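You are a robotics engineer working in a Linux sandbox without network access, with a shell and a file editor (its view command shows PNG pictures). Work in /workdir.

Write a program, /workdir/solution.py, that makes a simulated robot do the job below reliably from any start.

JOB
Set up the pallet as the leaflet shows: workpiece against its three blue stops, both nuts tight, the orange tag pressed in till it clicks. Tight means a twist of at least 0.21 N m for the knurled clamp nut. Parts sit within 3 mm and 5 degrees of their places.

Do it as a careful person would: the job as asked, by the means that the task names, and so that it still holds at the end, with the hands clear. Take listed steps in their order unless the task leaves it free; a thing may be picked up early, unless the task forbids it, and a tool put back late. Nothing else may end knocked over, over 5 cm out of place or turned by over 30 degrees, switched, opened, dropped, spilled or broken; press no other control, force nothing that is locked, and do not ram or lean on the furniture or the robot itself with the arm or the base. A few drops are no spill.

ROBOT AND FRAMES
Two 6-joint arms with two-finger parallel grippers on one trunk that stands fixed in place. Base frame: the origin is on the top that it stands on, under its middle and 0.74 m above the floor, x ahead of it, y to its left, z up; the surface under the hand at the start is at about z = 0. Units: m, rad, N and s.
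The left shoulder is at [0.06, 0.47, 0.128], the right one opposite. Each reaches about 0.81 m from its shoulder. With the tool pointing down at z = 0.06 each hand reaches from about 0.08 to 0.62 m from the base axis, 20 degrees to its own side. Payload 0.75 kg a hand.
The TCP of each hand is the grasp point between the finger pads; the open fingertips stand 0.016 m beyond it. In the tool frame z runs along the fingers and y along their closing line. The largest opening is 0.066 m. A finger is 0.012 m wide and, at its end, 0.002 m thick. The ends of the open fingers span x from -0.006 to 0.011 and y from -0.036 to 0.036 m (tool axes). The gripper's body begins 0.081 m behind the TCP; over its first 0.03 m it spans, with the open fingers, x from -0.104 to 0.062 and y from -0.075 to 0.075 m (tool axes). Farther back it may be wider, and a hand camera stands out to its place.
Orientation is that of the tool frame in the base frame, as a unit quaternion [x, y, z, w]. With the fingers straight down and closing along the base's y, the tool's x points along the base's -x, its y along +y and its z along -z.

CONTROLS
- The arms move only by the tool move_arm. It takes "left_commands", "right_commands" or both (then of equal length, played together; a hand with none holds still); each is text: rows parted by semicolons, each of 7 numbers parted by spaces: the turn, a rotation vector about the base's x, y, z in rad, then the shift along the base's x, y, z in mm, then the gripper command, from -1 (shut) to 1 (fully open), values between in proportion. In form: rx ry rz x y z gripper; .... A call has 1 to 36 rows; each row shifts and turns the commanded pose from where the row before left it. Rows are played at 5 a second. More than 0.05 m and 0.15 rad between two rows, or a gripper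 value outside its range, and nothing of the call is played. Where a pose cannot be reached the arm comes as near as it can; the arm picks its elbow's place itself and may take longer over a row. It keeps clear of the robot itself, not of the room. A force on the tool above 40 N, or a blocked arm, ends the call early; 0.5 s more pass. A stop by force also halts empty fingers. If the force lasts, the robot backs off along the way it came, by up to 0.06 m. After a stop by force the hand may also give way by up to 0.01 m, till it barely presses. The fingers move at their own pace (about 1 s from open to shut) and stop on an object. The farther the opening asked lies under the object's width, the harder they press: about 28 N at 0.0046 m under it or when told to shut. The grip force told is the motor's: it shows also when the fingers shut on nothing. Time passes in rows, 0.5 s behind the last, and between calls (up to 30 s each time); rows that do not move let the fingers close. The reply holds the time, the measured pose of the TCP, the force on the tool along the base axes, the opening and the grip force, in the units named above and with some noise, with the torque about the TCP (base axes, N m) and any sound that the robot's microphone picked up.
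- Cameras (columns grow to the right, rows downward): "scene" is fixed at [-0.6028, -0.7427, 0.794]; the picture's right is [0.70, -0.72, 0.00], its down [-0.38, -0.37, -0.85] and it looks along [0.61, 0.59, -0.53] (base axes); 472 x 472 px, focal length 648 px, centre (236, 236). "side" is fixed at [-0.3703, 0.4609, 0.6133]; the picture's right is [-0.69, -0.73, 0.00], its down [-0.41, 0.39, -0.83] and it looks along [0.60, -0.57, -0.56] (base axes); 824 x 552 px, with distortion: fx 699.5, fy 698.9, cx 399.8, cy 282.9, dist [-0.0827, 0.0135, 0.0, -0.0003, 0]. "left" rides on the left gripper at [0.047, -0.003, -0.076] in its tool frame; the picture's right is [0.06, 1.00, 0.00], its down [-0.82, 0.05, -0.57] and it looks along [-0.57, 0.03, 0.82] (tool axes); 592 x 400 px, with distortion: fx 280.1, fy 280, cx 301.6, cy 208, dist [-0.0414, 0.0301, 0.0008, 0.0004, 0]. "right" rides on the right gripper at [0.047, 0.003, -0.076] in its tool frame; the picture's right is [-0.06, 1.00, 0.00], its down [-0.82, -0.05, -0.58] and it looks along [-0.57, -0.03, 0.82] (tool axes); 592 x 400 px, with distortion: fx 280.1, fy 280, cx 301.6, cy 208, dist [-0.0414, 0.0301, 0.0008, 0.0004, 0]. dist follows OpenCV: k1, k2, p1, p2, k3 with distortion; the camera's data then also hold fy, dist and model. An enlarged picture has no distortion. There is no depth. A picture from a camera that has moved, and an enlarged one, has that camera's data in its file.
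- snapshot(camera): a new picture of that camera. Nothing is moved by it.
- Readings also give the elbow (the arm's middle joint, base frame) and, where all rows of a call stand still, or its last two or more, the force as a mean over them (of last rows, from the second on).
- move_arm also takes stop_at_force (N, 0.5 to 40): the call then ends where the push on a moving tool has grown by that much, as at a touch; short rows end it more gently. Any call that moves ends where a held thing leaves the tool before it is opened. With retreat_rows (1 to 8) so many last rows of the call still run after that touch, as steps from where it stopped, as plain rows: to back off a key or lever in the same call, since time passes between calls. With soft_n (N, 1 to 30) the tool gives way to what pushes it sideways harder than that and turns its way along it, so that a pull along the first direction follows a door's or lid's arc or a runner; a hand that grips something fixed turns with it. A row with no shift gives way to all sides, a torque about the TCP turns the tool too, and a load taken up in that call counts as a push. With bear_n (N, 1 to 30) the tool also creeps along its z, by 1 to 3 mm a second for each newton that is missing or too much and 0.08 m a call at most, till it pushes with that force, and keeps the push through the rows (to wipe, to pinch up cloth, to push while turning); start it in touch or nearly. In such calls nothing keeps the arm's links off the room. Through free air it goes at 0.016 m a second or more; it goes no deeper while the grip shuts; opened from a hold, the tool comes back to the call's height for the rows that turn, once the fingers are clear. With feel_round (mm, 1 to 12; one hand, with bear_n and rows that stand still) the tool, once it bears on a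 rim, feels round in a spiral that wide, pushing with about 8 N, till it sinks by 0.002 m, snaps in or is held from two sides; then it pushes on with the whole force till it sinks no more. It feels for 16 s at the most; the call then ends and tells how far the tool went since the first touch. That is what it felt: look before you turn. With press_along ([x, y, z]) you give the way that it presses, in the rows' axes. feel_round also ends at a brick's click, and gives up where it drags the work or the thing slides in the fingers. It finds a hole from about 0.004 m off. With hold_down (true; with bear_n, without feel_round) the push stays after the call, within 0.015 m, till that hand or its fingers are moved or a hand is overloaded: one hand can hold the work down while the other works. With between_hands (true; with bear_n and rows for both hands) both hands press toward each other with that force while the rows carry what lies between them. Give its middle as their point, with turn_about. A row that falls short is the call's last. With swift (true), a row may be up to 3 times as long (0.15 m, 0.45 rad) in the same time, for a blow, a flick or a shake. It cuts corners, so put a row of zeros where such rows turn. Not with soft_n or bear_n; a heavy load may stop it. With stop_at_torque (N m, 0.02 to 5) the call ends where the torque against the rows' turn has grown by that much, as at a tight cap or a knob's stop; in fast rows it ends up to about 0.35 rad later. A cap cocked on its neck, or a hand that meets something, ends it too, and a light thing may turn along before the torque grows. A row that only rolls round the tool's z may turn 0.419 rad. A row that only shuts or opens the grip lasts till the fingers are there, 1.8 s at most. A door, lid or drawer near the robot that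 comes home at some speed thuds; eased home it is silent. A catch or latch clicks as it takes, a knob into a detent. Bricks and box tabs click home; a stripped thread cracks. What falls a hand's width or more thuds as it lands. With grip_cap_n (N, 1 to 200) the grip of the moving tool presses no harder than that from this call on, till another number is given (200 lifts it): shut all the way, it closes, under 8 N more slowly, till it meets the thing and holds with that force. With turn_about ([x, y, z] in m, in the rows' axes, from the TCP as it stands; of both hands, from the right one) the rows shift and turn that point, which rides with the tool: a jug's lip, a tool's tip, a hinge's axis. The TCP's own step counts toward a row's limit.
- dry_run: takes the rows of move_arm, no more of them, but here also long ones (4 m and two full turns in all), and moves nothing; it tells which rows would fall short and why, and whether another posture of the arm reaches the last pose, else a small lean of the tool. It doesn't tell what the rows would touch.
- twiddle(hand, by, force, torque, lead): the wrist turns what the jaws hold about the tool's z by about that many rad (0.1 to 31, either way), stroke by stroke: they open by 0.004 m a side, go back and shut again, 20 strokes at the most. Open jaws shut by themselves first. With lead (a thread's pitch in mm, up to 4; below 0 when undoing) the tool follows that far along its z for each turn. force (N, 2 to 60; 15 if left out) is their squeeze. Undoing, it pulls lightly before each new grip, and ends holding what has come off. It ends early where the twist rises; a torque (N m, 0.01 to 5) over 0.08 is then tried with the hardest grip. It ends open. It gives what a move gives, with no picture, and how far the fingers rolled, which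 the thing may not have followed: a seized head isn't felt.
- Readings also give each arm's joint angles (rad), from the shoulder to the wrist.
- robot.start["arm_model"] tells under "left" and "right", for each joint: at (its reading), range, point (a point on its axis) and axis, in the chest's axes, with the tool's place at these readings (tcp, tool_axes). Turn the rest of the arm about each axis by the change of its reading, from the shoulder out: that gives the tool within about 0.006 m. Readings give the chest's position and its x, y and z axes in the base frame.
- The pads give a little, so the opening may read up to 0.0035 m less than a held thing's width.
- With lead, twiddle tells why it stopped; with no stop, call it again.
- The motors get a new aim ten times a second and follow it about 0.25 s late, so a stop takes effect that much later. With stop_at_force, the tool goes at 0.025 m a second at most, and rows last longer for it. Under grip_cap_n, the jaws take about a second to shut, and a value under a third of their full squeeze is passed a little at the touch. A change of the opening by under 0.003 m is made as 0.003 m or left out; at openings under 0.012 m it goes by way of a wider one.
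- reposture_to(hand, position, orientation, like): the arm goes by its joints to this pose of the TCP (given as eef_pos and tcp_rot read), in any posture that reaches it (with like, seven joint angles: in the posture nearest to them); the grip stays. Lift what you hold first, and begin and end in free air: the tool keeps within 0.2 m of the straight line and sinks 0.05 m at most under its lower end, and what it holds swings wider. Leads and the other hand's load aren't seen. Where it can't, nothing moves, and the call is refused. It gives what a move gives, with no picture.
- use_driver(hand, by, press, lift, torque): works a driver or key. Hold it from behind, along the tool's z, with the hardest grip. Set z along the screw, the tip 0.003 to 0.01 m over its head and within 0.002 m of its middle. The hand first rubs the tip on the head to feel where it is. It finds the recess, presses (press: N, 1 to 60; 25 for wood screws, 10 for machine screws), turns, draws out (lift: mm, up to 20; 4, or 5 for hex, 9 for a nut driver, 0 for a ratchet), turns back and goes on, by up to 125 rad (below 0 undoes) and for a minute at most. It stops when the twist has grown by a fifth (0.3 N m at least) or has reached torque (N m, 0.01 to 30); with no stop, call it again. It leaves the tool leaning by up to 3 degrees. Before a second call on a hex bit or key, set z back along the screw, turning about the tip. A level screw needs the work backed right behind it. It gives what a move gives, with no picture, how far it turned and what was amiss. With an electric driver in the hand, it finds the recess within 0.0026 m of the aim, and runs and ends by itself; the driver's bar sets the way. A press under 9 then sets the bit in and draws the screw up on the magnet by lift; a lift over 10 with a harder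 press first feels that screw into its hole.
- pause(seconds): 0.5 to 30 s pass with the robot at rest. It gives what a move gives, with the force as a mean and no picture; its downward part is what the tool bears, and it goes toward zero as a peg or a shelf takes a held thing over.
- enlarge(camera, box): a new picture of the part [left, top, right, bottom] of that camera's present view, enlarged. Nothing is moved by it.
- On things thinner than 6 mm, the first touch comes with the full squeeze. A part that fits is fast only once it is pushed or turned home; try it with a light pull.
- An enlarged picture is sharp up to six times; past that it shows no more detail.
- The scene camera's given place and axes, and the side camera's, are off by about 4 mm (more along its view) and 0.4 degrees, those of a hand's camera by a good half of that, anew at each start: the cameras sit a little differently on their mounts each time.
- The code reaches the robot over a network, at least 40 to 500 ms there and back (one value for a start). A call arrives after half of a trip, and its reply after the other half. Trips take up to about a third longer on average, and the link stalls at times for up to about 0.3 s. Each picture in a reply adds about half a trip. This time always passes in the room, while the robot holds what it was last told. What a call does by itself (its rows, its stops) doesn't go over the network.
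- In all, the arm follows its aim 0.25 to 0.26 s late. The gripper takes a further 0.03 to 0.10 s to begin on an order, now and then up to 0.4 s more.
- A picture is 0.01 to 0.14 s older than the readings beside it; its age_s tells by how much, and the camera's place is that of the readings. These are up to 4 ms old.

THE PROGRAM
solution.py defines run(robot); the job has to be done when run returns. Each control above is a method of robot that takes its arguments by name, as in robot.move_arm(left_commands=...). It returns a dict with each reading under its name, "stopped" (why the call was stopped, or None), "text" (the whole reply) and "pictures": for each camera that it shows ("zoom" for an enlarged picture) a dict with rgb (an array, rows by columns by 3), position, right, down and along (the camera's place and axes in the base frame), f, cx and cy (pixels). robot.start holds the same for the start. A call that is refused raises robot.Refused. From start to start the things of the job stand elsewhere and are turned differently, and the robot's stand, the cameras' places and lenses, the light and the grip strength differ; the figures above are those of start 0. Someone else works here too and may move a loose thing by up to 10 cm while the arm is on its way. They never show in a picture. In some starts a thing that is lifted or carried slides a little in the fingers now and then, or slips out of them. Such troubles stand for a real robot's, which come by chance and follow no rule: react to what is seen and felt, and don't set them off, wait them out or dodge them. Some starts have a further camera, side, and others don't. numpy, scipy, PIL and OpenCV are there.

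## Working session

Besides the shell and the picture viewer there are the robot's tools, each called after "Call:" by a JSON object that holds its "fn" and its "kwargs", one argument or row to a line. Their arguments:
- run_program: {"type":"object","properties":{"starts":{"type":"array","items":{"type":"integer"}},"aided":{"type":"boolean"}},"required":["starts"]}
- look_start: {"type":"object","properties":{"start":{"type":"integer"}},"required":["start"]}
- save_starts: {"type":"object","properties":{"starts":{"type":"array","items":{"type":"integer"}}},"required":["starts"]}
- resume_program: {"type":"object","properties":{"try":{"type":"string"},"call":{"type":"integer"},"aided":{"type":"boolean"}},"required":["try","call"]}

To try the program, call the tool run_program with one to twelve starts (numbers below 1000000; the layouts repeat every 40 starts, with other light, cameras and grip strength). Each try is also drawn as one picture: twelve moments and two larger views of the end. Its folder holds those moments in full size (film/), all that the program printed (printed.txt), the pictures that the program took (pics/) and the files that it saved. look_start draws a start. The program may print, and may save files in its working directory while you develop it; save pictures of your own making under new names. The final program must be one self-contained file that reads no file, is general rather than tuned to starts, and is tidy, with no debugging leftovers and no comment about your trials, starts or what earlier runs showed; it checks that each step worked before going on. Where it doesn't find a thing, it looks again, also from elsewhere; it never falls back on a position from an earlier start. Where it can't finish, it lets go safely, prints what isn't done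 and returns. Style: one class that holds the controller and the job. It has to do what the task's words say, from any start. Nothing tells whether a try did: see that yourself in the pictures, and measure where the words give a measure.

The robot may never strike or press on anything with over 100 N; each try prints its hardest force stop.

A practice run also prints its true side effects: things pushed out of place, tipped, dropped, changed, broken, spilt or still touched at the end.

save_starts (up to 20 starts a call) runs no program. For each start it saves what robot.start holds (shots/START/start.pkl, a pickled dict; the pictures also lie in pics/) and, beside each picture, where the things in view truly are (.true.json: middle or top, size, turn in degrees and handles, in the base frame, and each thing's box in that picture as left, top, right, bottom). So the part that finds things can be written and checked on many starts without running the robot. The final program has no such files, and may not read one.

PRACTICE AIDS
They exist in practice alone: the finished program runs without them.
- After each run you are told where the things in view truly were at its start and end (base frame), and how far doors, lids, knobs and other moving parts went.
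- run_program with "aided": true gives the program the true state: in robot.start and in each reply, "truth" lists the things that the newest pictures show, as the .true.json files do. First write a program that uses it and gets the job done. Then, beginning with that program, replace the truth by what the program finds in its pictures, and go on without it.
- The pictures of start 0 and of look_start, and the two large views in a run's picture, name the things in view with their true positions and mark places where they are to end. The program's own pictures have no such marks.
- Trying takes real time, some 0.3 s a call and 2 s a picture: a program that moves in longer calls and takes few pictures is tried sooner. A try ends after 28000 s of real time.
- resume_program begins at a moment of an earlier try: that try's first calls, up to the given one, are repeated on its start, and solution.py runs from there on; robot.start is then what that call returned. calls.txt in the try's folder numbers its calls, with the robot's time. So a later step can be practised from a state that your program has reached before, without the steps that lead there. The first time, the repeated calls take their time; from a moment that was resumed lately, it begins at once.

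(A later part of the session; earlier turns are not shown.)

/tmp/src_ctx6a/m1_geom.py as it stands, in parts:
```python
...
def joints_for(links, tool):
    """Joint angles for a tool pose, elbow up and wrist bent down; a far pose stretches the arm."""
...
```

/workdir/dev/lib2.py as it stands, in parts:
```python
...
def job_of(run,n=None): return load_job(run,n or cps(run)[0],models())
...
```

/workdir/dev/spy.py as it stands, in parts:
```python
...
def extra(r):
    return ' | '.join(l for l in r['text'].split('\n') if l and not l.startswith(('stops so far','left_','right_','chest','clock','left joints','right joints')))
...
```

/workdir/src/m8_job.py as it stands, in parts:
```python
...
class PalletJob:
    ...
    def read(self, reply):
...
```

```bash
cd /workdir; cat src/m2_shapes.py src/m4_sight.py src/m5_room.py
```

```text
# ---------------------------------------------------------------- shapes made of convex pieces

TABLE, CREAM, METAL, DIM, BLACK, BLUE, RED, GREEN, ORANGE, BROWN, OTHER, HIDDEN, CHROME = range(13)
EDGE_TRUST = {METAL: 0.4, CREAM: 0.5, OTHER: 0.1, CHROME: 0.7}
SIGHT_LINES = unit(grid(*[np.linspace(-1, 1, 5)] * 3))
SIGHT_LINES = np.unique(SIGHT_LINES[norm(SIGHT_LINES, axis=1) > 0.5].round(4), axis=0)


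def circle(radius, centre=(0, 0), sides=32):
    angles = np.arange(sides) * 2 * np.pi / sides
    return np.c_[np.cos(angles), np.sin(angles)] * radius + centre


def rounded(length, width, radius, centre=(0, 0), sides=20):
    angles = (np.arange(sides) + 0.5) * 2 * np.pi / sides
    ring = np.c_[np.cos(angles), np.sin(angles)]
    return ring * radius + np.sign(ring) * [length / 2 - radius, width / 2 - radius] + centre


def at_height(outline, height):
    return np.c_[outline, np.full(len(outline), height)]


def patch(spans, height=20):
    """Points spread over a rectangle."""
    return at_height(grid(*[np.linspace(*span, 8) for span in spans]), height)


def piece(colour, corners, rough=None):
    """A convex piece. Sight lines and clearances go by its rough corners."""
    rough = np.asarray(corners if rough is None else rough, float)
    centre = (rough.min(axis=0) + rough.max(axis=0)) / 2
    return Record(colour=colour, corners=np.asarray(corners, float), rough=rough, centre=centre,
                  radius=norm(rough - centre, axis=1).max(), trust=EDGE_TRUST.get(colour, 1.0),
                  planes=np.unique(ConvexHull(rough).equations.round(3) + 0.0, axis=0))


def turned(colour, profile, centre=(0, 0)):
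    """A piece from the lathe; the profile lists (radius, height)."""
    fine, rough = (np.vstack([at_height(circle(r, centre, sides), z) for r, z in set(profile)])
                   for sides in (32, 12))
    return piece(colour, fine, rough)


def disc(colour, radius, bottom, top, lower=0.0, upper=0.0):
    """A cylinder whose lower and upper rims are chamfered by so much."""
    return turned(colour, [(radius - lower, bottom), (radius, bottom + lower),
                           (radius, top - upper), (radius - upper, top)])


def slab(colour, outline, bottom, top, lower=0.0, upper=0.0):
    """A prism whose lower and upper rims are chamfered by about so much."""
    inward = (outline.mean(axis=0) - outline) / (np.ptp(outline, axis=0) / 2)
    layers = {(lower, bottom), (0.0, bottom + lower), (0.0, top - upper), (upper, top)}
    return piece(colour, np.vstack([at_height(outline + inward * by, z) for by, z in layers]),
                 np.vstack([at_height(outline, bottom), at_height(outline, top)]))


def box(colour, *spans):
    return piece(colour, grid(*spans))


def mark(colour, outline, height, facing=1, trust=1.0):
    """A patch or the mouth of a hole on a level face; the outline runs counterclockwise."""
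    corners = at_height(outline, height)
    return Record(colour=colour, corners=corners, rough=corners, facing=facing, trust=trust)


def along_lines(starts, ends, spacing):
    """Evenly spread points on lines, and for each the number of its line."""
    counts = np.ceil(norm(ends - starts, axis=1) / spacing).astype(int)
    line = np.repeat(np.arange(len(starts)), counts)
    share = (np.arange(len(line)) - np.repeat(np.cumsum(counts) - counts, counts) + 0.5)
    return starts[line] + (ends - starts)[line] * (share / counts[line])[:, None], line


def hull_edges(corners):
    """Both ends of each edge and the normals of the two faces that meet there."""
    hull = ConvexHull(corners)
    face, slot = np.nonzero(hull.neighbors > np.arange(len(hull.neighbors))[:, None])
    first, second = hull.equations[face, :3], hull.equations[hull.neighbors[face, slot], :3]
    real = np.sum(first * second, axis=1) < 0.9999
    starts, ends = (corners[hull.simplices[face, (slot + k) % 3]] for k in (1, 2))
    return starts[real], ends[real], first[real], second[real]


def edge_table(pieces, marks, spacing):
    """Points that may lie on an outline: they do where just one of their two faces is in view."""
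    rows = []
    for item in pieces + marks:
        if any(item is face for face in marks):
            starts, ends = item.corners, np.roll(item.corners, -1, axis=0)
            first = np.tile(Z * item.facing, (len(starts), 1))
            second, outward = first * 0, np.cross(ends - starts, Z)
        else:
            starts, ends, first, second = hull_edges(item.corners)
            outward = first + second
        points, line = along_lines(starts, ends, spacing)
        length = norm(ends - starts, axis=1) / np.bincount(line)
        rows.append([points, unit(ends - starts)[line], unit(outward)[line], first[line],
                     second[line], np.full(len(line), item.colour), item.trust * length[line]])
    names = "points", "tangents", "outward", "first", "second", "colours", "weights"
    return Record(**dict(zip(names, map(np.concatenate, zip(*rows)))))


def surface_points(corners, count):
    """Points spread over a hull, with their normals and the area that each stands for."""
    hull = ConvexHull(corners)
    a, b, c = np.moveaxis(corners[hull.simplices], 1, 0)
    areas = np.cumsum(norm(np.cross(b - a, c - a), axis=1) / 2)
    index = np.arange(count) + 0.5
    face = np.searchsorted(areas, index / count * areas[-1])
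    u, v = np.sqrt(index * 0.7549 % 1)[:, None], (index * 0.5698 % 1)[:, None]
    points = (1 - u) * a[face] + u * ((1 - v) * b[face] + v * c[face])
    return points, hull.equations[face, :3], np.full(count, areas[-1] / count)


def spot_table(pieces, marks):
    """Coloured spots on a shape, and the area that each shows along each of the sight lines."""
    rows = []
    for item in pieces:
        if item.colour < OTHER:
            count = int(np.clip(ConvexHull(item.corners).area ** 0.6 * 1.2, 20, 500))
            points, normals, areas = surface_points(item.corners, count)
            for face in marks:
                ring = face.corners[:, :2].astype(np.float32)
                covered = [cv2.pointPolygonTest(ring, (x, y), False) > 0 for x, y, _ in points]
                areas[covered & (abs(points[:, 2] - face.corners[0, 2]) < 0.5)] = 0
            rows.append([points, normals, areas, np.full(count, item.colour)])
    for face in marks:
        if face.colour != OTHER:
            middle = face.corners.mean(axis=0)
            points = middle + 0.6 * (face.corners[::len(face.corners) // 4][:4] - middle)
            area = cv2.contourArea(face.corners[:, :2].astype(np.float32))
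            rows.append([points, np.tile(Z * face.facing, (4, 1)), np.full(4, area),
                         np.full(4, face.colour)])
    points, normals, areas, colours = map(np.concatenate, zip(*rows))
    shown = np.array([areas * np.maximum(normals @ line, 0)
                      * ~shadowed(pieces, line * 1000, points) for line in SIGHT_LINES])
    used = shown.max(axis=0) > 0
    return Record(points=points[used], colours=colours[used], shown=shown[:, used])


def shadowed(pieces, eye, points):
    """Which points have one of the pieces between them and the eye."""
    rays = points - eye
    lengths = norm(rays, axis=1)
    rays = rays / lengths[:, None]
    result = np.zeros(len(points), bool)
    for item in pieces:
        toward = item.centre - eye
        passing = toward @ toward - (rays @ toward) ** 2 < item.radius ** 2
        near = np.nonzero(passing & ~result)[0]
        if len(near):
            slope = rays[near] @ item.planes[:, :3].T + 1e-9
            cross = (-0.2 - item.planes[:, 3] - item.planes[:, :3] @ eye) / slope
            enter = np.where(slope < 0, cross, 0).max(axis=1)
            leave = np.where(slope > 0, cross, np.inf).min(axis=1)
            result[near] = enter < np.minimum(leave, lengths[near] - 1)
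    return result


def shape(name, pieces, marks=(), spacing=1.0, **traits):
    """A rigid shape with what is needed to see it and to keep clear of it."""
    marks = list(marks)
    rims = [along_lines(*hull_edges(item.rough)[:2], 7.0)[0] for item in pieces]
    points = np.vstack([item.rough for item in pieces] + rims)
    points = points[np.unique((points / 2.5).round(), axis=0, return_index=True)[1]]
    centre = (points.min(axis=0) + points.max(axis=0)) / 2
    model = Record(name=name, pieces=pieces, marks=marks, points=points, centre=centre,
                   radius=norm(points - centre, axis=1).max(), **traits)
    if spacing:
        model.edges, model.spots = edge_table(pieces, marks, spacing), spot_table(pieces, marks)
    return model


# ---------------------------------------------------------------- seeing

TABLE_TINT = np.array([76.0, 100.0, 90.0])
HUES = {TABLE: (178, 230, 0.11), GREEN: (195, 250, 0.46), BLUE: (100, 165, 0.25),
        RED: (338, 380, 0.22), CREAM: (260, 320, 0.065), ORANGE: (302, 338, 0.36),
        BROWN: (255, 302, 0.27)}  # from and to in degrees, and the least saturation


def evidence_table():
    """How much a pixel of each colour (columns) speaks for a surface of each colour (rows)."""
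    table = np.full((13, 13), -0.5)
    table[:, [TABLE, CREAM]] = -1
    np.fill_diagonal(table, 1)
    table[:, HIDDEN] = table[[OTHER, CHROME]] = 0
    table[[BLACK, METAL, DIM, DIM], [DIM, DIM, BLACK, METAL]] = 0.5, 0.4, 1, -0.3
    table[[METAL, ORANGE, GREEN], [CREAM, RED, BLACK]] = -0.7, 0, -0.2
    return table


EVIDENCE = evidence_table()


def table_colour(rgb):
    """The colour that the bench has in this picture, or None if little of it shows."""
    red, green, blue = np.moveaxis(cv2.blur(rgb, (5, 5))[::3, ::3].astype(float), -1, 0)
    bench = (green > 1.1 * red) & (green < 1.6 * red) & (green > 45) & (green > 0.92 * blue)
    return np.median(np.c_[red[bench], green[bench], blue[bench]], axis=0) \
        if bench.mean() > 0.02 else None


def colour_labels(rgb):
    level = np.log(np.maximum(rgb, 0) + 12)
    warm, cool, light = level[..., 0] - level[..., 1], level[..., 2] - level[..., 1], level.max(2)
    hue, saturation = (np.degrees(np.arctan2(cool, warm)) - 30) % 360 + 30, np.hypot(warm, cool)
    labels = np.where(light < 4.45, DIM, METAL).astype(np.uint8)
    for colour, (start, end, least) in HUES.items():
        labels[(hue >= start) & (hue < end) & (saturation > least)] = colour
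    labels[(light < 4.05) & (saturation < 0.2) & ((labels != TABLE) | (light < 3.8))] = BLACK
    return labels


def camera_of(picture):
    axes = Rotation.from_matrix(np.array([picture[k] for k in ("right", "down", "along")]).T)
    return pose(axes.as_matrix(), np.array(picture["position"]) * 1000)


def view_of(picture, tints, enlarged=False):
    """The picture without distortion and colour cast, with its camera and colour labels. The
    tints that the bench has had in this camera are kept up to date, and tell the cast."""
    bench = None if enlarged else table_colour(picture["rgb"])
    tints += [] if bench is None else [bench / bench[1] / TABLE_TINT * TABLE_TINT[1]]
    cast = np.median(tints, axis=0) if tints else 1.0
    rgb, centre = picture["rgb"].astype(np.float32), np.array([picture["cx"], picture["cy"]]) - 0.5
    if any(picture.get("dist", ())):
        lens, plain = (np.array([[picture["f"], 0, centre[0]], [0, fy, centre[1]], [0, 0, 1]])
                       for fy in (picture["fy"], picture["f"]))
        maps = cv2.initUndistortRectifyMap(lens, np.array(picture["dist"], float), None, plain,
                                           rgb.shape[1::-1], cv2.CV_32FC1)
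        rgb = cv2.remap(rgb, *maps, cv2.INTER_CUBIC, borderMode=cv2.BORDER_REPLICATE)
    rgb = cv2.GaussianBlur(rgb / np.float32(cast), (0, 0), 0.7)
    bench = table_colour(rgb)
    rgb *= 1.0 if bench is None else np.clip(TABLE_TINT[1] / bench[1], 0.8, 1.4)
    return Record(pose=camera_of(picture), rgb=rgb, labels=colour_labels(rgb), focal=picture["f"],
                  centre=centre)


def project(view, points):
    """Pixels and depths of points."""
    local = (points - view.pose[:3, 3]) @ view.pose[:3, :3]
    depth = np.maximum(local[..., 2], 1.0)
    return local[..., :2] / depth[..., None] * view.focal + view.centre, depth


def framed(view, pixels, border=0):
    height, width = view.labels.shape
    return ((pixels[..., 0] >= border) & (pixels[..., 0] < width - 1 - border)
            & (pixels[..., 1] >= border) & (pixels[..., 1] < height - 1 - border))


def labels_at(view, labels, points):
    pixels, _ = project(view, points)
    inside = framed(view, pixels)
    index = (pixels * inside[..., None] + 0.5).astype(int)
    return np.where(inside, labels[index[..., 1], index[..., 0]], HIDDEN)


def covered(view, frame, pieces, margin):
    """The pixels that the pieces cover, and those within a margin, given as an angle."""
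    mask = np.zeros(view.labels.shape, np.uint8)
    for item in pieces:
        pixels, depth = project(view, carry(frame, item.rough))
        if depth.max() > 1:
            hull = cv2.convexHull(np.clip(pixels, -2e4, 2e4).round().astype(np.int32))
            cv2.fillConvexPoly(mask, hull, 1)
            cv2.polylines(mask, [hull], True, 1, round(2 * margin * view.focal))
    return mask > 0


def hidden(eye, points, things):
    result, rays = np.zeros(len(points), bool), unit(points - eye)
    for thing in things:
        toward = carry(thing.pose, thing.model.centre) - eye
        if np.any(toward @ toward - (rays @ toward) ** 2 < thing.model.radius ** 2):
            back = inverse(thing.pose)
            result |= shadowed(thing.model.pieces, carry(back, eye), carry(back, points))
    return result


def match(model, frames, views, labels):
    """For each pose, how many square mm of colour agree with the pictures, less those that
    don't, and how many are in sight at all."""
    points, spots = carry(frames, model.spots.points), model.spots
    score, seen = np.zeros((2, len(frames)))
    for view, picture in zip(views, labels):
        toward = np.einsum("kij,ki->kj", frames[:, :3, :3], view.pose[:3, 3] - frames[:, :3, 3])
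        areas = spots.shown[np.argmax(toward @ SIGHT_LINES.T, axis=1)]
        areas = areas * np.where(spots.colours == model.colour, 1.0, 0.4)
        found = labels_at(view, picture, points)
        score += np.sum(areas * EVIDENCE[spots.colours, found], axis=1)
        seen += np.sum(areas * (found != HIDDEN), axis=1)
    return score, seen


def agreement(thing, views, labels):
    """From -1 to 1, how well the thing's colours agree with the pictures."""
    (score,), (seen,) = match(thing.model, thing.pose[None], views, labels)
    return score / (seen + 40)


def seek(model, guesses, spread, views, labels, rounds=7, crowd=160):
    """The pose near one of the guesses whose colours match best, by ever finer random tries."""
    dice = np.random.default_rng(0)
    best = np.reshape(guesses, (-1, 4, 4))
    for level in range(rounds):
        parents = best[np.arange(max(crowd, 12 * len(best))) % len(best)]
        tries = np.concatenate([best, nudged(parents, dice.normal(size=(len(parents), 6))
                                             * spread * 0.68 ** level)])
        score = match(model, tries, views, labels)[0]
        best = tries[np.argsort(-score)[:12]]
    return best[0]


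def outline(view, thing, others):
    """The points of the thing's outline that the camera can see."""
    edges, eye = thing.model.edges, view.pose[:3, 3]
    toward = carry(inverse(thing.pose), eye) - edges.points
    index = np.nonzero((np.sum(edges.first * toward, axis=1) > 0)
                       != (np.sum(edges.second * toward, axis=1) > 0))[0]
    points = carry(thing.pose, edges.points[index])
    keep = framed(view, project(view, points)[0], 4)
    keep &= labels_at(view, view.labels, points) != HIDDEN
    keep[keep] = ~hidden(eye, points[keep], others)
    index, points, axes = index[keep], points[keep], thing.pose[:3, :3]
    tangents, rays = edges.tangents[index] @ axes.T, unit(points - eye)
    across = np.cross(tangents, rays)
    across *= np.sign(np.sum(across * (edges.outward[index] @ axes.T), axis=1))[:, None]
    pixels, depth = project(view, points)
    flat = across @ view.pose[:3, :2]
    return Record(points=points, pixels=pixels, normals=unit(flat), colours=edges.colours[index],
                  slopes=across * (view.focal / depth / (norm(flat, axis=1) + 1e-9))[:, None],
                  weights=edges.weights[index] * norm(across, axis=1) * view.focal / depth)


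def edge_offsets(view, line, reach):
    """How far out along its normal each outline point finds an edge, and how sure that is."""
    steps = np.arange(-2 * reach - 5, 2 * reach + 6) / 2
    where = (line.pixels[:, None] + line.normals[:, None] * steps[:, None]).astype(np.float32)
    profile = cv2.remap(view.rgb, where, None, cv2.INTER_LINEAR, borderMode=cv2.BORDER_REPLICATE)
    labels = cv2.remap(view.labels, where, None, cv2.INTER_NEAREST, borderValue=HIDDEN)
    alike = np.maximum(EVIDENCE[line.colours[:, None], labels], 0)
    contrast = norm(profile[:, 3:] - profile[:, :-3], axis=2)
    contrast = (contrast[:, 2:-2][:, 1:] + contrast[:, 2:-2][:, :-1]) / 2
    before, peak, after = contrast[:, :-2], contrast[:, 1:-1], contrast[:, 2:]
    merit = (np.sqrt(peak) * (peak >= np.maximum(before, after)) * (0.4 + alike[:, 1:-9])
             * (1.6 - alike[:, 9:-1]) * np.exp(-(steps[5:-5] / reach) ** 2))
    best = np.arange(len(merit)), merit.argmax(axis=1)
    before, peak, after = before[best], peak[best], after[best]
    fine = np.clip((after - before) / (4 * peak - 2 * before - 2 * after + 1e-6), -0.5, 0.5)
    return steps[5:-5][best[1]] + fine / 2, np.clip((peak - 5) / 20, 0, 1) * (merit[best] > 0)


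def stiffness(spread, frame=np.eye(4)):
    """The information matrix for a pose known to the given spreads about and along its axes."""
    axes = np.kron(np.eye(2), frame[:3, :3])
    return axes @ np.diag(1 / np.asarray(spread, float) ** 2) @ axes.T


def fit(views, things, loose, others=(), reaches=(6, 4, 2, 2)):
    """Moves the loose cameras and things, each given with the pose expected and how firmly,
    till the outlines of the things lie on edges. Each thing is told its support: the share of
    its outline that found an edge. Returns the information matrix of the result."""
    slots = {id(item): slice(6 * k, 6 * k + 6) for k, (item, _, _) in enumerate(loose)}
    screens = list(things) + list(others)
    for reach in reaches:
        rows, offsets, weights, owners = [], [], [], []
        for view in views:
            for number, thing in enumerate(things):
                line = outline(view, thing, screens)
                if len(line.points):
                    offset, sure = edge_offsets(view, line, reach)
                    row = np.zeros((len(offset), 6 * len(loose)))
                    for item, sign in ((thing, 1), (view, -1)):
                        if id(item) in slots:
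                            lever = line.points - item.pose[:3, 3]
                            row[:, slots[id(item)]] = sign * np.c_[np.cross(lever, line.slopes),
                                                                   line.slopes]
                    rows.append(row)
                    offsets.append(offset)
                    weights.append(np.c_[line.weights, sure])
                    owners.append(np.full(len(offset), number))
        firm, pull = np.zeros((6 * len(loose),) * 2), np.zeros(6 * len(loose))
        for item, expected, matrix in loose:
            firm[slots[id(item)], slots[id(item)]] = matrix
            pull[slots[id(item)]] = matrix @ step_between(item.pose, expected)
        for thing in things:
            thing.support = thing.shown = 0.0
        if not rows:
            return firm
        rows, offsets, weights, owners = map(np.concatenate, (rows, offsets, weights, owners))
        step = np.zeros(len(pull))
        for scale in (reach / 2, reach / 3, reach / 4):
            trust = weights.prod(axis=1) / (1 + ((offsets - rows @ step) / scale) ** 2) ** 2
            information = firm + (rows.T * trust) @ rows
            step = np.linalg.solve(information, pull + rows.T @ (trust * offsets))
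        for item, _, _ in loose:
            item.pose = nudged(item.pose, step[slots[id(item)]])
    good = weights[:, 0] * (weights[:, 1] > 0.2) * (abs(offsets - rows @ step) < reach / 2)
    for number, thing in enumerate(things):
        thing.shown = weights[owners == number, 0].sum()
        thing.support = good[owners == number].sum() / (thing.shown + 1e-6)
    return information


def pallet_in(view, model):
    """The pallet, found anywhere in the view by the pattern of its brass plugs, or None."""
    _, _, boxes, pixels = cv2.connectedComponentsWithStats(np.uint8(view.labels == BROWN))
    rays = np.c_[(pixels - view.centre) / view.focal, np.ones(len(pixels))] @ view.pose[:3, :3].T
    depth = (PALLET_TOP - view.pose[2, 3]) / np.minimum(rays[:, 2], -0.01)
    size = boxes[:, 2:4].max(axis=1) * depth / view.focal
    keep = (size > 5) & (size < 16) & (boxes[:, 4] > 0.5 * boxes[:, 2] * boxes[:, 3])
    pixels, spots = pixels[keep], (view.pose[:3, 3] + rays * depth[:, None])[keep] @ [1, 1j, 0]
    plugs = model.plugs @ [1, 1j, 0]
    if len(spots) < 6:
        return None
    i, j, a, b = grid(*[np.arange(n) for n in (len(spots), len(spots), len(plugs), len(plugs))]).T
    span = abs(plugs[b] - plugs[a])
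    scale = (spots[j] - spots[i]) / (plugs[b] - plugs[a] + 1e-6)
    fair = np.nonzero((i < j) & (abs(abs(scale) - 1) < 0.15) & (span > 55) & (span < 130))[0][:6000]
    laid = spots[i[fair], None] + scale[fair, None] * (plugs - plugs[a[fair], None])
    misses = abs(laid[:, None] - spots[:, None])
    lens = np.array([[view.focal, 0, view.centre[0]], [0, view.focal, view.centre[1]], [0, 0, 1]])
    for miss in misses[np.argsort(np.minimum(misses.min(axis=2), 10).sum(axis=1))[:40:8]]:
        near = miss.min(axis=1) < 7
        chosen = model.plugs[miss.argmin(axis=1)[near]]
        if len(np.unique(chosen, axis=0)) >= 6:
            solved, rotation, position = cv2.solvePnP(chosen, pixels[near], lens, None,
                                                      flags=cv2.SOLVEPNP_IPPE)
            if not solved or not np.isfinite(rotation).all():
                continue
            found = Record(model=model, pose=view.pose @ shift(position[:, 0]) @ turn(rotation[:, 0]))
            if found.pose[2, 2] > np.cos(15 * DEG) and abs(found.pose[2, 3] - PALLET_TOP) < 40:
                fit([view], [found], [(found, found.pose, stiffness([0.05] * 3 + [20] * 3))])
                if found.support > 0.72 and found.shown > 600:
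                    return found
    return None


# ---------------------------------------------------------------- keeping clear

FULL_GAP = 66
SIDE_WALL, BACK_WALL = 530.0, 540.0
LINK_RADII = np.array([35, 30, 68] + [40] * 7)
JOINT_LIMITS = np.array([[0.0, -1.0, 0.68, -2.4, 0.35, -2.98], [2.9, 1.15, 2.75, 2.4, 2.1, 2.98]])


@lru_cache(maxsize=None)
def hand_shape(gap, travel=0):
    """The gripper in its tool frame; the first four pieces are the fingers, which take up the
    room that they need to open by the travel."""
    fingers = []
    for side in (-1, 1):
        blade = [(x, side * (gap / 2 + y), FINGERTIP[2] - s) for s in (0, 60)
                 for x in (-1.6 - 0.43 * s, 8.7 + 0.17 * s)
                 for y in (0.093 * s, 1.7 + 0.44 * s + travel / 2)]
        fingers += [piece(OTHER, blade), box(
            OTHER, (-32, 27), side * (gap / 2 + np.array([5, 28 + travel / 2])), (-75, -42))]
    return shape("hand", fingers + [
        box(OTHER, (-35, 35), (-76, 76), (-102, -75)), box(OTHER, (35, 62), (-16, 16), (-100, -70)),
        box(OTHER, (-108, -35), (-22, 22), (-140, -86)),
        box(OTHER, (-38, 38), (-38, 38), (-200, -102))], spacing=0)


def gripping_hand(width):
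    """The room that the hand needs to take or let go of a part of this width."""
    return hand_shape(round(width) - 2, min(9, FULL_GAP + 2 - round(width)))


def robot_body():
    """The trunk with its leaning mast, and the feet of both arms."""
    mast = np.vstack([at_height(circle(26, centre, 8), z)
                      for centre, z in (((0, 0), 80), ((-170, 0), 600))])
    feet = [[turned(OTHER, [(115, 0), (115, 15), (70, 80), (50, 160)], (60, y)),
             box(OTHER, (-160, 0), (y - 65, y + 65), (0, 70))] for y in (-470, 470)]
    return [Record(pose=np.eye(4), model=shape("robot", pieces, spacing=0)) for pieces in (
        [turned(OTHER, [(52, 0), (52, 45), (40, 95)]), piece(OTHER, mast)], *feet)]


def leaflet_shape(width=440):
    """The easel, from the middle of its foot, and strips of the bare bench round it."""
    easel = piece(METAL, [(x, y, z) for x, z in ((0, 0), (145, 285), (190, 0))
                          for y in (-width / 2, width / 2)])
    strips = [rounded(24, 60, 1, (-14, y)) for y in range(-210, 211, 30)] + [
        rounded(60, 24, 1, (x, side * (width / 2 + 14))) for side in (-1, 1) for x in (0, 15, 30)]
    return shape("leaflet", [easel], [mark(TABLE, strip, 0) for strip in strips], 10.0, colour=METAL)


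def distance_to(pieces, points):
    """A lower bound on how far the points are from the pieces; below zero inside."""
    return np.min([(points @ item.planes[:, :3].T + item.planes[:, 3]).max(axis=-1)
                   for item in pieces], axis=0)


def clearance(model, frames, things, enough=20.0):
    """For each pose of the shape, its least distance from the things, up to what is enough."""
    frames = np.reshape(frames, (-1, 4, 4))
    least, backs = np.full(len(frames), enough), inverse(frames)
    for thing in things:
        index = np.nonzero((least > 0) & (distance_to(model.pieces, carry(backs, carry(
            thing.pose, thing.model.centre))) < thing.model.radius + least))[0]
        if not len(index):
            continue
        inward = backs[index] @ thing.pose
        outward = inverse(inward)
        for solid, other, there, back in ((model, thing.model, outward, inward),
                                          (thing.model, model, inward, outward)):
            for item in solid.pieces:
                centres = carry(there, item.centre)
                near = distance_to(other.pieces, centres) < item.radius + least[index]
                near &= least[index] > 0
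                if near.any():
                    middle = centres[near].mean(axis=0)
                    reach = item.radius + enough + norm(centres[near] - middle, axis=1).max()
                    close = other.points[norm(other.points - middle, axis=1) < reach]
                    if len(close):
                        gaps = distance_to([item], carry(back[near], close)).min(axis=1)
                        least[index[near]] = np.minimum(least[index[near]], gaps)
    return least


def room_between(tools, width, grasp, grasp_width):
    """How near two hands come when one goes to each of the tool poses to take a part over from
    the other, which then lets go and backs off."""
    room = np.full(len(tools), 10.0)
    for opened, back, grasp_opened, grasp_back in ((7, 0, 0, 0), (0, 0, 7, 0), (7, 12, 0, 0),
                                                   (0, 0, 7, 12), (7, 30, 0, 0), (0, 0, 7, 30)):
        giver = Record(model=hand_shape(round(grasp_width + grasp_opened)),
                       pose=backed(grasp, grasp_back))
        room[room > 0] = np.minimum(room[room > 0], clearance(
            hand_shape(round(width + opened)), backed(tools[room > 0], back), [giver], 10.0))
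    return room


def lowest(model, frames):
    corners = np.vstack([item.rough for item in model.pieces])
    return carry(frames, corners)[..., 2].min(axis=-1)


def link_points(links, joints):
    """Points along the middle of the upper arm and the forearm."""
    upper, fore, _, _ = link_poses(links, joints)
    return np.concatenate([carry(upper, np.array([(0, 0, 150), (20, 0, 300), (60, 0, 300)])),
                           carry(fore, np.outer(np.arange(60, 301, 40), Z))], axis=-2)


def leeway(links, joints, tall):
    """How far the arm is from its limits, the walls and the tall things, roughly in radians."""
    points = link_points(links, joints)
    gaps = [SIDE_WALL - LINK_RADII - points[..., 1], BACK_WALL - LINK_RADII - points[..., 0],
            points[..., 2] - 110]
    gaps += [distance_to(thing.model.pieces, carry(inverse(thing.pose), points)) - 50
             for thing in tall]
    return np.minimum(np.minimum(joints - JOINT_LIMITS[0], JOINT_LIMITS[1] - joints).min(axis=-1),
                      np.min(gaps, axis=(0, -1)) / 150)
```

```bash
cd /workdir; cat dev/spy.py dev/t_resume.py; cat dev/lib2.py; ls runs | tail -15
```

```text
import pickle, time, os, traceback
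np.set_printoptions(precision=2,suppress=True,linewidth=250)
class Spy:
    """Development only: logs every call and reply."""
    def __init__(s, robot, base=0):
        s.robot, s.log, s.start, s.Refused, s.base, s.clock = robot, [], robot.start, robot.Refused, base, 0; SPY[:]=[s]
    def __getattr__(s, name):
        def call(**kw):
            r = getattr(s.robot, name)(**kw); s.clock=r.get('clock',s.clock)
            s.log.append((name, kw, {a:b for a,b in r.items() if a!='pictures'}))
            if name not in('snapshot','enlarge') and extra(r): LOG('!!',extra(r))
            return r
        return call
SPY=[]; LOOKS=[]; TRACE=[]
def LOG(*a):
    TRACE.append('%d t%.0f '%(SPY[0].base+len(SPY[0].log),SPY[0].clock)+' '.join(str(x).replace('\n','') for x in a))
    open('trace.txt','a').write(TRACE[-1]+'\n')
def slim(v):
    d={k:(x.name if k=='arm' else x) for k,x in vars(v).items() if k not in('rgb','labels')}
    return Record(**d)
class Pk(pickle.Pickler):
    def persistent_id(s,o): return o.name if isinstance(o,Record) and hasattr(o,'pieces') and o.name!='leaflet' and o.name!='robot' else None
class Un(pickle.Unpickler):
    def persistent_load(s,n): return s.M[n]
def MARK(job,tag=''):
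    n=job.robot.base+len(job.robot.log); LOG('CP',tag)
    with open('cp%d.pkl'%n,'wb') as f: Pk(f).dump({k:v for k,v in vars(job).items() if k not in('robot','views','reply','body')})
def load_job(run,n,M=None):
    job=PalletJob.__new__(PalletJob); u=Un(open('/workdir/runs/%s/cp%d.pkl'%(run,n),'rb')); u.M=M or {**part_shapes(),'pallet':pallet_shape(),**{m.name:m for m in tray_shapes()}}
    job.clutter=[]; job.unsearched=[]; vars(job).update(u.load()); job.body=robot_body()
    for a,b in zip(job.steps,STEPS): vars(a).update(vars(b))
    return job
def restore(robot,run,n):
    job=load_job(run,n); job.robot=Spy(robot,n); return job
_look=PalletJob.look
def look(self,arm,points=None):
    v=_look(self,arm,points); LOOKS.append((self.robot.base+len(self.robot.log),slim(v),[(t.model.name,t.pose.copy()) for t in self.surroundings(arm)],arm.tool.copy(),arm.gap)); return v
PalletJob.look=look
_survey=PalletJob.survey
def survey(self): _survey(self); LOG('leaflet',self.leaflet.pose[:2,3],np.arctan2(self.leaflet.pose[1,0],self.leaflet.pose[0,0])/DEG,[len(a.sightings) for a in self.arms],len(self.parts)); MARK(self,'survey')
PalletJob.survey=survey
def dump(job): pickle.dump(dict(looks=LOOKS,calls=job.robot.log,base=job.robot.base),open('log.pkl','wb'))
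def extra(r):
    return ' | '.join(l for l in r['text'].split('\n') if l and not l.startswith(('stops so far','left_','right_','chest','clock','left joints','right joints')))
def guarded(job,f):
    try: f()
    except Exception: LOG(traceback.format_exc()[-900:].replace('\n','|')); print(traceback.format_exc()[-700:])
    finally: dump(job)
def run(robot):
    if robot.start['clock']<1:
        job=PalletJob(Spy(robot)); guarded(job,job.survey if SURVEY_ONLY else job.work); return
    run,n=min(RESUME,key=lambda r:abs(r[2]-robot.start['clock']))[:2]
    job=restore(robot,run,n); job.clicked=False; job.unsearched=getattr(job,'unsearched',[]); job.read(robot.start)
    for a in job.arms:
        if a.tints and abs(a.tints[0][0]-.76)<.12: a.tints=[t/TABLE_TINT*100 for t in a.tints]
    guarded(job,job.work)
exec(open('/workdir/dev/lib.py').read()); exec(open('/workdir/dev/spy.py').read())
PalletJob.look=_look
def LOG(*a): print(*[str(x).replace('\n','') for x in a])
def load_log(run,calls=None):
    L=pickle.load(open('/workdir/runs/%s/log.pkl'%run,'rb')); tints={'left':[],'right':[]}; keep=[]
    if L['base']:
        try: tints={a.name:list(a.tints) for a in job_of(run).arms}
        except Exception: pass
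    F=sorted((f for f in glob.glob('/workdir/runs/%s/pics/*.png'%run) if not f.split('/')[-1].startswith('000') and 'scene' not in f),key=lambda f:int(f.split('/')[-1].split('_')[0]))
    assert len(F)>=len(L['looks']),(len(F),len(L['looks']))
    for l,f in zip(L['looks'],F[-len(L['looks']):]):
        v=l[1]
        if calls is not None and l[0] not in calls and len(tints[v.arm])>11: continue
        p=load_pic(f[:-4])
        w=view_of(p,tints[v.arm],'zoom' in f); v.rgb,v.labels=w.rgb,w.labels
        v.labels[covered(v,l[3],hand_shape(round(l[4])).pieces[:4],0.012)]=HIDDEN; keep.append(l)
    L['looks']=keep
    return L
def cps(run): return sorted(int(f.split('cp')[-1][:-4]) for f in glob.glob('/workdir/runs/%s/cp*.pkl'%run))
def job_of(run,n=None): return load_job(run,n or cps(run)[0],models())
def survey_views(run,n=None):
    """the survey's views with calibrated poses"""
    J=job_of(run); n=n or cps(run)[0]; V=[]
    for l in load_log(run,range(n+1))['looks']:
        if l[0]<=n:
            v=l[1]; a=[a for a in J.arms if a.name==v.arm][0]; v.arm=a; v.pose=J.outlook(a,forward(a.links,v.joints)).pose; V.append(v)
    return J,V
def wire(im,view,things,k=1,col=(255,0,255)):
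    for t in things:
        for it in t.model.pieces:
            a,b=hull_edges(it.rough)[:2]; pts,_=along_lines(a,b,2.0); px,d=project(view,carry(t.pose,pts))
            for p in ((px[d>5]+.5)*k-.5).round().astype(int):
                if 0<=p[0]<im.shape[1] and 0<=p[1]<im.shape[0]: im[p[1],p[0]]=col
    return im
def scene_view(run):
    return view_of(load_pic(sorted(glob.glob('/workdir/runs/%s/pics/*scene.png'%run))[-1][:-4]),[])
032_start6
032_start7
032_start8
033_start1
033_start10
033_start11
033_start17
033_start18
033_start2
033_start23
033_start32
033_start4
033_start5
033_start7
033_start8
```

```bash
cd /workdir; cut -c1-230 runs/033_start23/trace.txt | sed -n '20,200p' | grep -v "^ *\[" | head -130
```

```text
52 t107 choice left 4.7 [[ 0.   -0.   -1.  ] [ 1.41 -1.41 18.5 ]] [[  0.    -0.    -1.  ] [-73.81 315.54  30.5 ]]
55 t129 refit rest pad 0.89 0.47 90 [ 0.   -0.01 -0.   -0.61  0.53  0.1 ]
57 t132 refit rest pad 0.9 0.74 81 [-0.   -0.02 -0.    0.29  0.03  0.09]
60 t137 grip left rest pad 20 18.5 35.093710863355795
62 t139 refit rest pad 1.0 0.66 35 [ 0.09 -0.02  0.    0.15 -0.24 -0.69]
62 t139 hold [ 1.45 -0.07 18.54] [ 0. -0. -1.]
62 t139 placing left 2.1 [[ 0.28 -0.96  0.  ] [ 0.   -0.   -1.  ]]
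64 t145 refit rest pad 0.96 0.8 35 [-4.92 -1.35  0.04  0.05 -0.13 -0.29]
64 t145 hold [ 1.59 -0.09 18.83] [-0.09 -0.   -1.  ]
65 t145 pallet 0.93 1515 [ 0.22 -0.02  0.1   0.14 -1.04  0.41]
67 t148 pallet 0.88 1544 [ 0.17  0.31  0.13  0.26 -0.29  0.57]
69 t150 pallet 0.83 1458 [ 0.18  0.35  0.13  0.29 -0.15  0.7 ]
74 t159 peck rest pad [-0.15  0.53] [ 0.06 -1.02 -7.55] [2.1, -1.6, 1.3]
76 t161 refit rest pad 0.91 0.57 33 [-0.39 -0.16 -0.    0.01 -0.03 -0.08]
76 t161 hold [ 1.63 -0.09 18.91] [-0.09 -0.   -1.  ]
76 t161 down [ 0.21 -0.68 -0.19] 0.8565168679605825 [0.3, 1.1, 2.7]
79 t164 pallet 0.89 1656 [ 0.08  0.29  0.17  0.5  -0.15  0.53]
80 t164 refit rest pad 0.83 0.78 79 [ 0.33 -0.01 -0.01  0.   -0.37  0.31]
80 t164 misfit rest pad [ 0.2  -0.26 -0.   -0.29 -0.23  0.31]
80 t164 CP done rest pad
80 t164 choice left 5.9 [[ 0.   -0.   -1.  ] [ 1.93 -0.52 18.5 ]] [[ -0.    -0.    -1.  ] [-68.88 198.78  39.5 ]]
82 t171 refit rest pad 0.81 0.63 91 [ 0.   -0.01 -0.   -0.9   0.55  0.02]
84 t174 refit rest pad 0.78 0.63 79 [ 0.   -0.02 -0.    0.25  0.12 -0.02]
88 t180 grip left rest pad 20 18.5 28.005384384414675
90 t182 refit rest pad 0.92 0.42 35 [ 0.02 -0.37 -0.    0.2  -0.17 -0.58]
90 t182 hold [ 1.07 -0.16 18.68] [ 0.01  0.01 -1.  ]
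90 t182 placing left 2.1 [[-0.83  0.56  0.01] [-0.01  0.01 -1.  ]]
92 t186 refit rest pad 0.85 0.36 36 [-0.2   0.66 -0.   -0.42  0.06  0.48]
92 t186 hold [ 1.46 -0.34 18.21] [ 0.    0.01 -1.  ]
93 t186 pallet 0.8 1655 [-0.   -0.13  0.   -0.94  1.4   0.33]
95 t189 pallet 0.83 1774 [ 0.3   0.12  0.25 -0.47  1.04  0.52]
99 t194 pallet 0.83 1707 [ 0.1  -0.02  0.3  -0.62  1.33  0.82]
103 t201 peck rest pad [0.25 0.12] [-0.86 -0.05 -6.21] [2.4, -4.1, 1.6]
105 t203 refit rest pad 0.44 0.23 36 [ 1.17  1.77  0.    1.59 -0.88 -3.16]
107 t203 refit rest pad 0.43 0.24 33 [ 3.07  4.55 -1.88  0.34 -0.03 -1.63]
107 t203 putdown [137.96 301.15  32.22] 9.765954942916196
119 t236 found rest pad [138.06 300.44  17.5 ] [-0.  0.  1.] 0.78 0.76
119 t236 CP mishap the rest pad has shifted in the fingers
121 t243 choice left 4.3 [[-0.   -0.   -1.  ] [-0.52 -1.93 18.5 ]] [[  0.    -0.    -1.  ] [137.2  298.64  30.5 ]]
123 t248 refit rest pad 0.87 0.61 90 [-0.01 -0.01 -0.    0.41  0.63  0.11]
125 t251 refit rest pad 0.81 0.69 84 [-0.01 -0.    0.    0.32  0.09  0.02]
128 t257 grip left rest pad 20 18.5 36.0
130 t259 refit rest pad 1.0 0.75 34 [-0.03  0.26 -0.   -0.16 -0.01  0.05]
130 t259 hold [ 1.96 -0.15 18.47] [ 0.    0.01 -1.  ]
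130 t259 placing left 2.3 [[-0.83  0.56  0.  ] [ 0.    0.01 -1.  ]]
132 t263 refit rest pad 0.94 0.46 34 [-0.05 -0.19 -0.   -0.24  0.16  0.67]
132 t263 hold [ 2.26 -0.15 17.81] [ 0.  0. -1.]
133 t263 pallet 0.81 1648 [-0.02 -0.1  -0.06 -0.85  1.38  0.33]
135 t266 pallet 0.83 1739 [ 0.2  -0.03  0.24 -0.28  0.92  0.49]
137 t268 pallet 0.83 1684 [-0.01 -0.26  0.28 -0.55  1.    0.72]
142 t277 peck rest pad [-0.34  0.08] [-0.34  0.29 -5.16] [1.4, -2.7, 2.2]
144 t279 refit rest pad 0.42 0.18 35 [ 1.27  2.04 -0.    1.33 -0.86 -2.77]
146 t279 refit rest pad 0.42 0.21 35 [ 2.43  4.84  0.02  0.11 -0.21 -1.33]
146 t279 putdown [128.02 305.37  31.88] 12.861151789803827
158 t309 found rest pad [126.43 305.02  17.5 ] [-0.  0.  1.] 0.7 0.68
158 t309 CP mishap the rest pad has shifted in the fingers
160 t318 choice left 4.4 [[ 0.    0.   -1.  ] [ 1.93  0.52 18.5 ]] [[  0.    -0.    -1.  ] [124.79 306.15  30.5 ]]
162 t326 refit rest pad 0.89 0.6 89 [ 0.01 -0.   -0.    0.82 -0.79  0.18]
164 t329 refit rest pad 0.89 0.54 78 [ 0.    0.02 -0.    0.15 -0.08  0.2 ]
166 t333 grip left rest pad 20 18.2 36.0
168 t335 refit rest pad 0.91 0.54 35 [ 0.38  0.42 -0.   -0.28  0.26  0.28]
168 t335 hold [ 2.98 -0.05 16.47] [ 0.01 -0.   -1.  ]
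168 t335 handover 25.0 [206.78  -6.22 147.49] [[ -0.22   0.84   0.5 ] [  2.95 -11.   -11.77]]
170 t343 refit rest pad 0.95 0.42 34 [ 0.06  0.11 -0.19 -0.37  0.35  0.16]
170 t343 hold [ 3.3  -0.14 16.05] [ 0.  0. -1.]
172 t351 refit rest pad 0.87 0.36 66 [ 0.89  0.11 -0.02 -1.12 -1.52 -1.28]
174 t353 refit rest pad 0.86 0.33 64 [-0.23 -0.08  0.09 -0.14  0.37  0.22]
176 t357 grip right rest pad 10 8.3 20.113938542943316
180 t364 refit rest pad 0.98 0.3 20 [-0.27  0.09 -0.21  0.25 -2.13 -0.06]
180 t364 hold [-2.74 -0.41 14.17] [-0.86 -0.    0.51]
180 t364 handover 8.6 [167.81  64.26 145.68] [[ 0.    0.   -1.  ] [ 1.93  0.52 18.5 ]]
183 t369 refit rest pad 0.82 0.29 19 [ 0.17 -0.11  0.23  0.23 -3.78 -1.37]
183 t369 hold [-0.13 -0.32 11.11] [-0.86 -0.    0.51]
185 t373 refit rest pad 0.96 0.47 94 [-0.26  0.03 -0.17 -0.03  6.88  3.01]
187 t376 refit rest pad 0.92 0.57 81 [-0.07  0.04 -0.1   0.28 -0.27  0.16]
189 t380 grip left rest pad 20 18.2 27.0
193 t390 refit rest pad 0.92 0.49 36 [ 0.05  0.03 -0.02 -0.08 -0.09  0.03]
193 t390 hold [ 1.97 -0.12 18.3 ] [-0. -0. -1.]
193 t390 placing left 2.4 [[ 0.59 -0.8  -0.  ] [-0.    0.   -1.  ]]
195 t398 refit rest pad 0.89 0.63 36 [-0.15 -0.06 -0.   -0.22  0.31 -1.26]
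195 t398 hold [ 1.59 -0.12 19.57] [-0.01 -0.   -1.  ]
196 t398 pallet 0.92 1754 [ 0.15  0.15  0.08  0.44 -0.25  0.39]
198 t401 pallet 0.8 2042 [ 0.19  0.11  0.12  0.89 -0.24  0.57]
200 t404 pallet 0.77 1871 [ 0.15  0.16  0.16  0.89 -0.1   0.77]
205 t412 peck rest pad [0.51 0.47] [-0.51  0.11 -7.07] [2.0, -3.3, 2.0]
207 t414 refit rest pad 0.93 0.17 25 [ 0.1  -0.27 -0.    0.11 -0.13  0.3 ]
207 t414 hold [ 1.76 -0.13 19.27] [-0.01  0.   -1.  ]
207 t414 down [-0.53 -0.14  0.93] 0.258094812324351 [0.7, 0.2, -0.2]
210 t418 pallet 0.85 2110 [ 0.15  0.09  0.1   0.7  -0.31  0.67]
211 t418 refit rest pad 0.87 0.64 77 [ 0.21  0.23  0.    0.14 -0.14  0.85]
211 t418 misfit rest pad [ 0.31 -0.02  0.   -0.02 -0.2   0.85]
211 t418 CP done rest pad
219 t451 found rest pad [106.11 240.71   8.5 ] [ 0.  0. -1.] 0.73 0.31
219 t451 choice left 14.1 [[  0.     0.     1.  ] [  0.52   1.93 -19.5 ]] [[  0.     0.    -1.  ] [107.69 239.48  33.5 ]]
221 t472 refit rest pad 0.38 0.75 87 [-0.    0.   -0.    0.86 -0.29 -0.01]
221 t472 CP mishap the rest pad is not where it was
236 t503 found rest pad [105.67 240.55   8.5 ] [ 0. -0. -1.] 0.82 0.42
236 t503 found datum ball [-126.64  288.24    7.33] [ 0.76 -0.61 -0.22] 0.55 0.62
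244 t536 found rest pad [105.75 240.96   8.5 ] [ 0. -0. -1.] 0.63 0.4
244 t536 choice left 14.4 [[  0.     0.     1.  ] [  1.93   0.52 -19.5 ]] [[  0.    -0.    -1.  ] [104.19 242.22  33.5 ]]
247 t564 refit rest pad 0.95 0.43 65 [ 0.02 -0.   -0.    0.92 -0.73  0.15]
249 t566 refit rest pad 0.91 0.36 60 [ 0.02  0.01 -0.    0.26  0.02  0.15]
254 t574 grip left rest pad 10 8.6 20.404714334292777
256 t576 refit rest pad 0.98 0.57 40 [-0.26 -0.18 -0.   -0.05  0.2  -0.4 ]
256 t576 hold [ 2.02 -0.13 20.27] [ 0.02 -0.    1.  ]
256 t576 handover 7.9 [145.82  38.07 209.27] [[ 0.    0.   -1.  ] [ 1.41  1.41 18.5 ]]
258 t584 refit rest pad 0.99 0.59 40 [ 0.05  0.01 -0.23  0.02  0.16  0.01]
258 t584 hold [ 2.01 -0.13 20.11] [0.01 0.   1.  ]
259 t588 !! right hand out of reach, approached as far as the arm can: row 9 (row 9: joint 5 at its end (1 is at the shoulder); short by 0.023 m and 0.122 rad)
260 t589 CP mishap the right arm fell short
262 t593 !! right hand out of reach, approached as far as the arm can: row 4 (row 4: joint 6 at its end (1 is at the shoulder); short by 0.015 m and 0.105 rad)
262 t593 handover 7.8 [124.05  20.65 208.19] [[ 0.   0.  -1. ] [ 2.   0.  18.5]]
263 t596 !! right hand out of reach, approached as far as the arm can: row 1 (row 1: joint 6 at its end (1 is at the shoulder); short by 0.022 m and 0.14 rad)
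263 t596 CP mishap the right arm fell short
265 t599 !! right hand out of reach, approached as far as the arm can: row 1 (row 1: joint 6 at its end (1 is at the shoulder); short by 0.016 m and 0.14 rad)
265 t599 handover 7.8 [132.56  41.74 203.38] [[ 0.    0.   -1.  ] [ 1.93  0.52 18.5 ]]
266 t602 !! right hand out of reach, approached as far as the arm can: row 1 (row 1: joint 6 at its end (1 is at the shoulder); short by 0.017 m and 0.14 rad)
266 t602 CP mishap the right arm fell short
268 t605 !! right hand out of reach, approached as far as the arm can: row 1 (row 1: joint 6 at its end (1 is at the shoulder); short by 0.017 m and 0.14 rad)
268 t605 handover 7.8 [167.95  26.08 213.91] [[-0.   -0.   -1.  ] [-1.93 -0.52 18.5 ]]
269 t609 !! right hand out of reach, approached as far as the arm can: row 1 (row 1: joint 6 at its end (1 is at the shoulder); short by 0.017 m and 0.14 rad)
269 t609 CP mishap the right arm fell short
271 t612 !! right hand out of reach, approached as far as the arm can: row 1 (row 1: joint 6 at its end (1 is at the shoulder); short by 0.017 m and 0.14 rad)
271 t612 handover 8.0 [153.54  38.91 222.57] [[-0.   -0.   -1.  ] [-1.41 -1.41 18.5 ]]
272 t615 !! right hand out of reach, approached as far as the arm can: row 1 (row 1: joint 6 at its end (1 is at the shoulder); short by 0.017 m and 0.14 rad)
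272 t615 CP mishap the right arm fell short
274 t618 !! right hand out of reach, approached as far as the arm can: row 1 (row 1: joint 6 at its end (1 is at the shoulder); short by 0.017 m and 0.14 rad)
274 t618 handover 8.0 [132.31  34.66 249.51] [[-0.   -0.   -1.  ] [-1.73 -1.   18.5 ]]
275 t621 !! right hand out of reach, approached as far as the arm can: row 1 (row 1: joint 6 at its end (1 is at the shoulder); short by 0.017 m and 0.14 rad)
275 t621 CP mishap the right arm fell short
```

```bash
cd /workdir; python3 - <<'E'
import pickle,numpy as np
exec(open('/workdir/dev/lib2.py').read())
L=pickle.load(open('runs/033_start23/log.pkl','rb'))
np.set_printoptions(precision=2,suppress=True,linewidth=200)
prev=None
for i,(n,kw,r) in enumerate(L['calls'],1):
    if 'right_joint angles' in r and 168<=i<=260:
        q=np.delete(r['right_joint angles'],2)
        if prev is None or abs(q-prev).max()>.02:
            print(i,n,list(kw),q,np.array(r['right_eef_pos'])*1000,len(kw.get('right_commands','').split(';')),extra(r)[:100])
        prev=q
E
```

```text
169 move_arm ['left_commands'] [-2.48 -0.86  1.94 -0.02  2.03 -2.09] [  -7.2 -516.9  310.3] 1 
171 move_arm ['right_commands'] [ 2.24 -0.18  2.35 -1.09  1.44  1.75] [  58.5 -187.6  173.4] 27 
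173 move_arm ['right_commands'] [ 2.13 -0.14  2.4  -1.17  1.33  1.77] [  85.8 -173.8  156.1] 6 
175 move_arm ['right_commands'] [ 2.06 -0.13  2.42 -1.22  1.27  1.78] [ 101.9 -166.4  149. ] 5 
182 move_arm ['right_commands'] [ 1.91  0.19  2.21 -1.48  1.35  1.68] [131.5 -90.9 143.7] 6 
191 move_arm ['right_commands'] [ 2.01  0.17  2.2  -1.41  1.42  1.66] [ 102.1 -101.2  153.2] 6 
192 move_arm ['right_commands'] [-2.51 -0.85  1.92 -0.01  2.04 -2.1 ] [  -7.7 -517.   316.1] 29 
259 move_arm ['right_commands'] [-1.23 -0.66  1.8  -0.71  2.17 -1.87] [ -12.9 -586.9  367.1] 36 right hand out of reach, approached as far as the arm can: row 9 (row 9: joint 5 at its end (1 is at
260 move_arm ['right_commands'] [-1.69 -0.82  1.94 -0.63  1.78 -2.37] [ -68.9 -577.5  345. ] 4 
```

```bash
cd /workdir; python3 - <<'E'
import pickle,numpy as np
exec(open('/workdir/dev/lib2.py').read())
L=pickle.load(open('runs/033_start23/log.pkl','rb'))
np.set_printoptions(precision=2,suppress=True,linewidth=200)
prev=None
for i,(n,kw,r) in enumerate(L['calls'],1):
    if 'right_joint angles' in r and 24<=i<=169:
        q=np.delete(r['right_joint angles'],2)
        if prev is None or abs(q-prev).max()>.02:
            print(i,n,list(kw),q,np.array(r['right_eef_pos'])*1000,len(kw.get('right_commands','').split(';')),extra(r)[:100])
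        prev=q
J=job_of('033_start23',80)
a=J.arms[1]; print(a.home, a.tool, a.joints, a.links.offsets, joints_for(a.links,a.home))
print(J.leaflet.pose)
E
```

```text
24 move_arm ['left_commands'] [ 0.39  0.02  1.26  0.    1.84 -0.01] [ 388.3 -333.7  312.1] 1 
27 move_arm ['right_commands'] [ 1.27  0.64  0.91 -0.    1.59 -2.21] [217.   33.9 141.7] 28 
29 move_arm ['right_commands'] [ 1.    0.44  1.11  0.23  1.77 -2.2 ] [265.5 -71.  188. ] 7 
31 move_arm ['right_commands'] [ 1.1  -0.22  1.99  0.23  1.11 -0.74] [ 176.6 -149.2  187.4] 15 
33 move_arm ['right_commands'] [ 1.63  0.16  1.55 -0.17  1.47  1.8 ] [ 70.4 -73.5 174.8] 19 
35 move_arm ['right_commands'] [ 1.39  0.52  1.   -0.02  1.62  2.28] [155.7  19.7 170.9] 9 
37 move_arm ['right_commands'] [ 1.65  0.12  1.64 -0.12  1.73  2.81] [  59.2 -145.7  176. ] 8 
39 move_arm ['right_commands'] [ 1.17 -0.13  1.87 -0.02  1.46  2.75] [ 184.2 -192.8  182.4] 8 
41 move_arm ['right_commands'] [ 1.26  0.53  1.03 -0.26  1.92  2.48] [237.4 -68.3 177.5] 7 
43 move_arm ['right_commands'] [ 2.18 -0.39  2.28 -0.28  1.41  2.13] [  -7.5 -276.2  144.5] 14 
45 move_arm ['right_commands'] [ 0.68 -0.8   2.48  0.25  1.29 -1.03] [ 153.9 -333.2  155.5] 17 
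47 move_arm ['right_commands'] [ 0.32 -0.34  2.12  0.19  1.35 -1.47] [ 288.1 -356.3  172.9] 7 
49 move_arm ['right_commands'] [ 0.82  0.21  1.4   0.1   1.71 -2.63] [ 307.1 -175.6  201.1] 17 
51 move_arm ['right_commands'] [ 0.4   0.04  1.23 -0.    1.87 -0.01] [ 390.8 -331.4  315.8] 27 
53 move_arm ['right_commands'] [-2.47 -0.85  1.93 -0.02  2.03 -2.08] [  -7.1 -518.7  312.3] 20 
[[  -0.92   -0.39    0.01  389.96]
 [  -0.39    0.92    0.   -330.49]
 [  -0.01    0.     -1.    312.31]
 [   0.      0.      0.      1.  ]] [[  -0.92   -0.39    0.01  389.26]
 [  -0.39    0.92    0.01 -328.26]
 [  -0.01    0.     -1.    310.14]
 [   0.      0.      0.      1.  ]] [-2.49 -0.86  1.94 -0.02  2.03 -2.09] [ 0.84 -0.   -0.    0.03  0.04  0.05] [-2.49 -0.85  1.93 -0.02  2.03 -2.09]
[[  0.68  -0.73   0.   320.44]
 [  0.73   0.68  -0.   191.66]
 [  0.     0.     1.     0.  ]
 [  0.     0.     0.     1.  ]]
```

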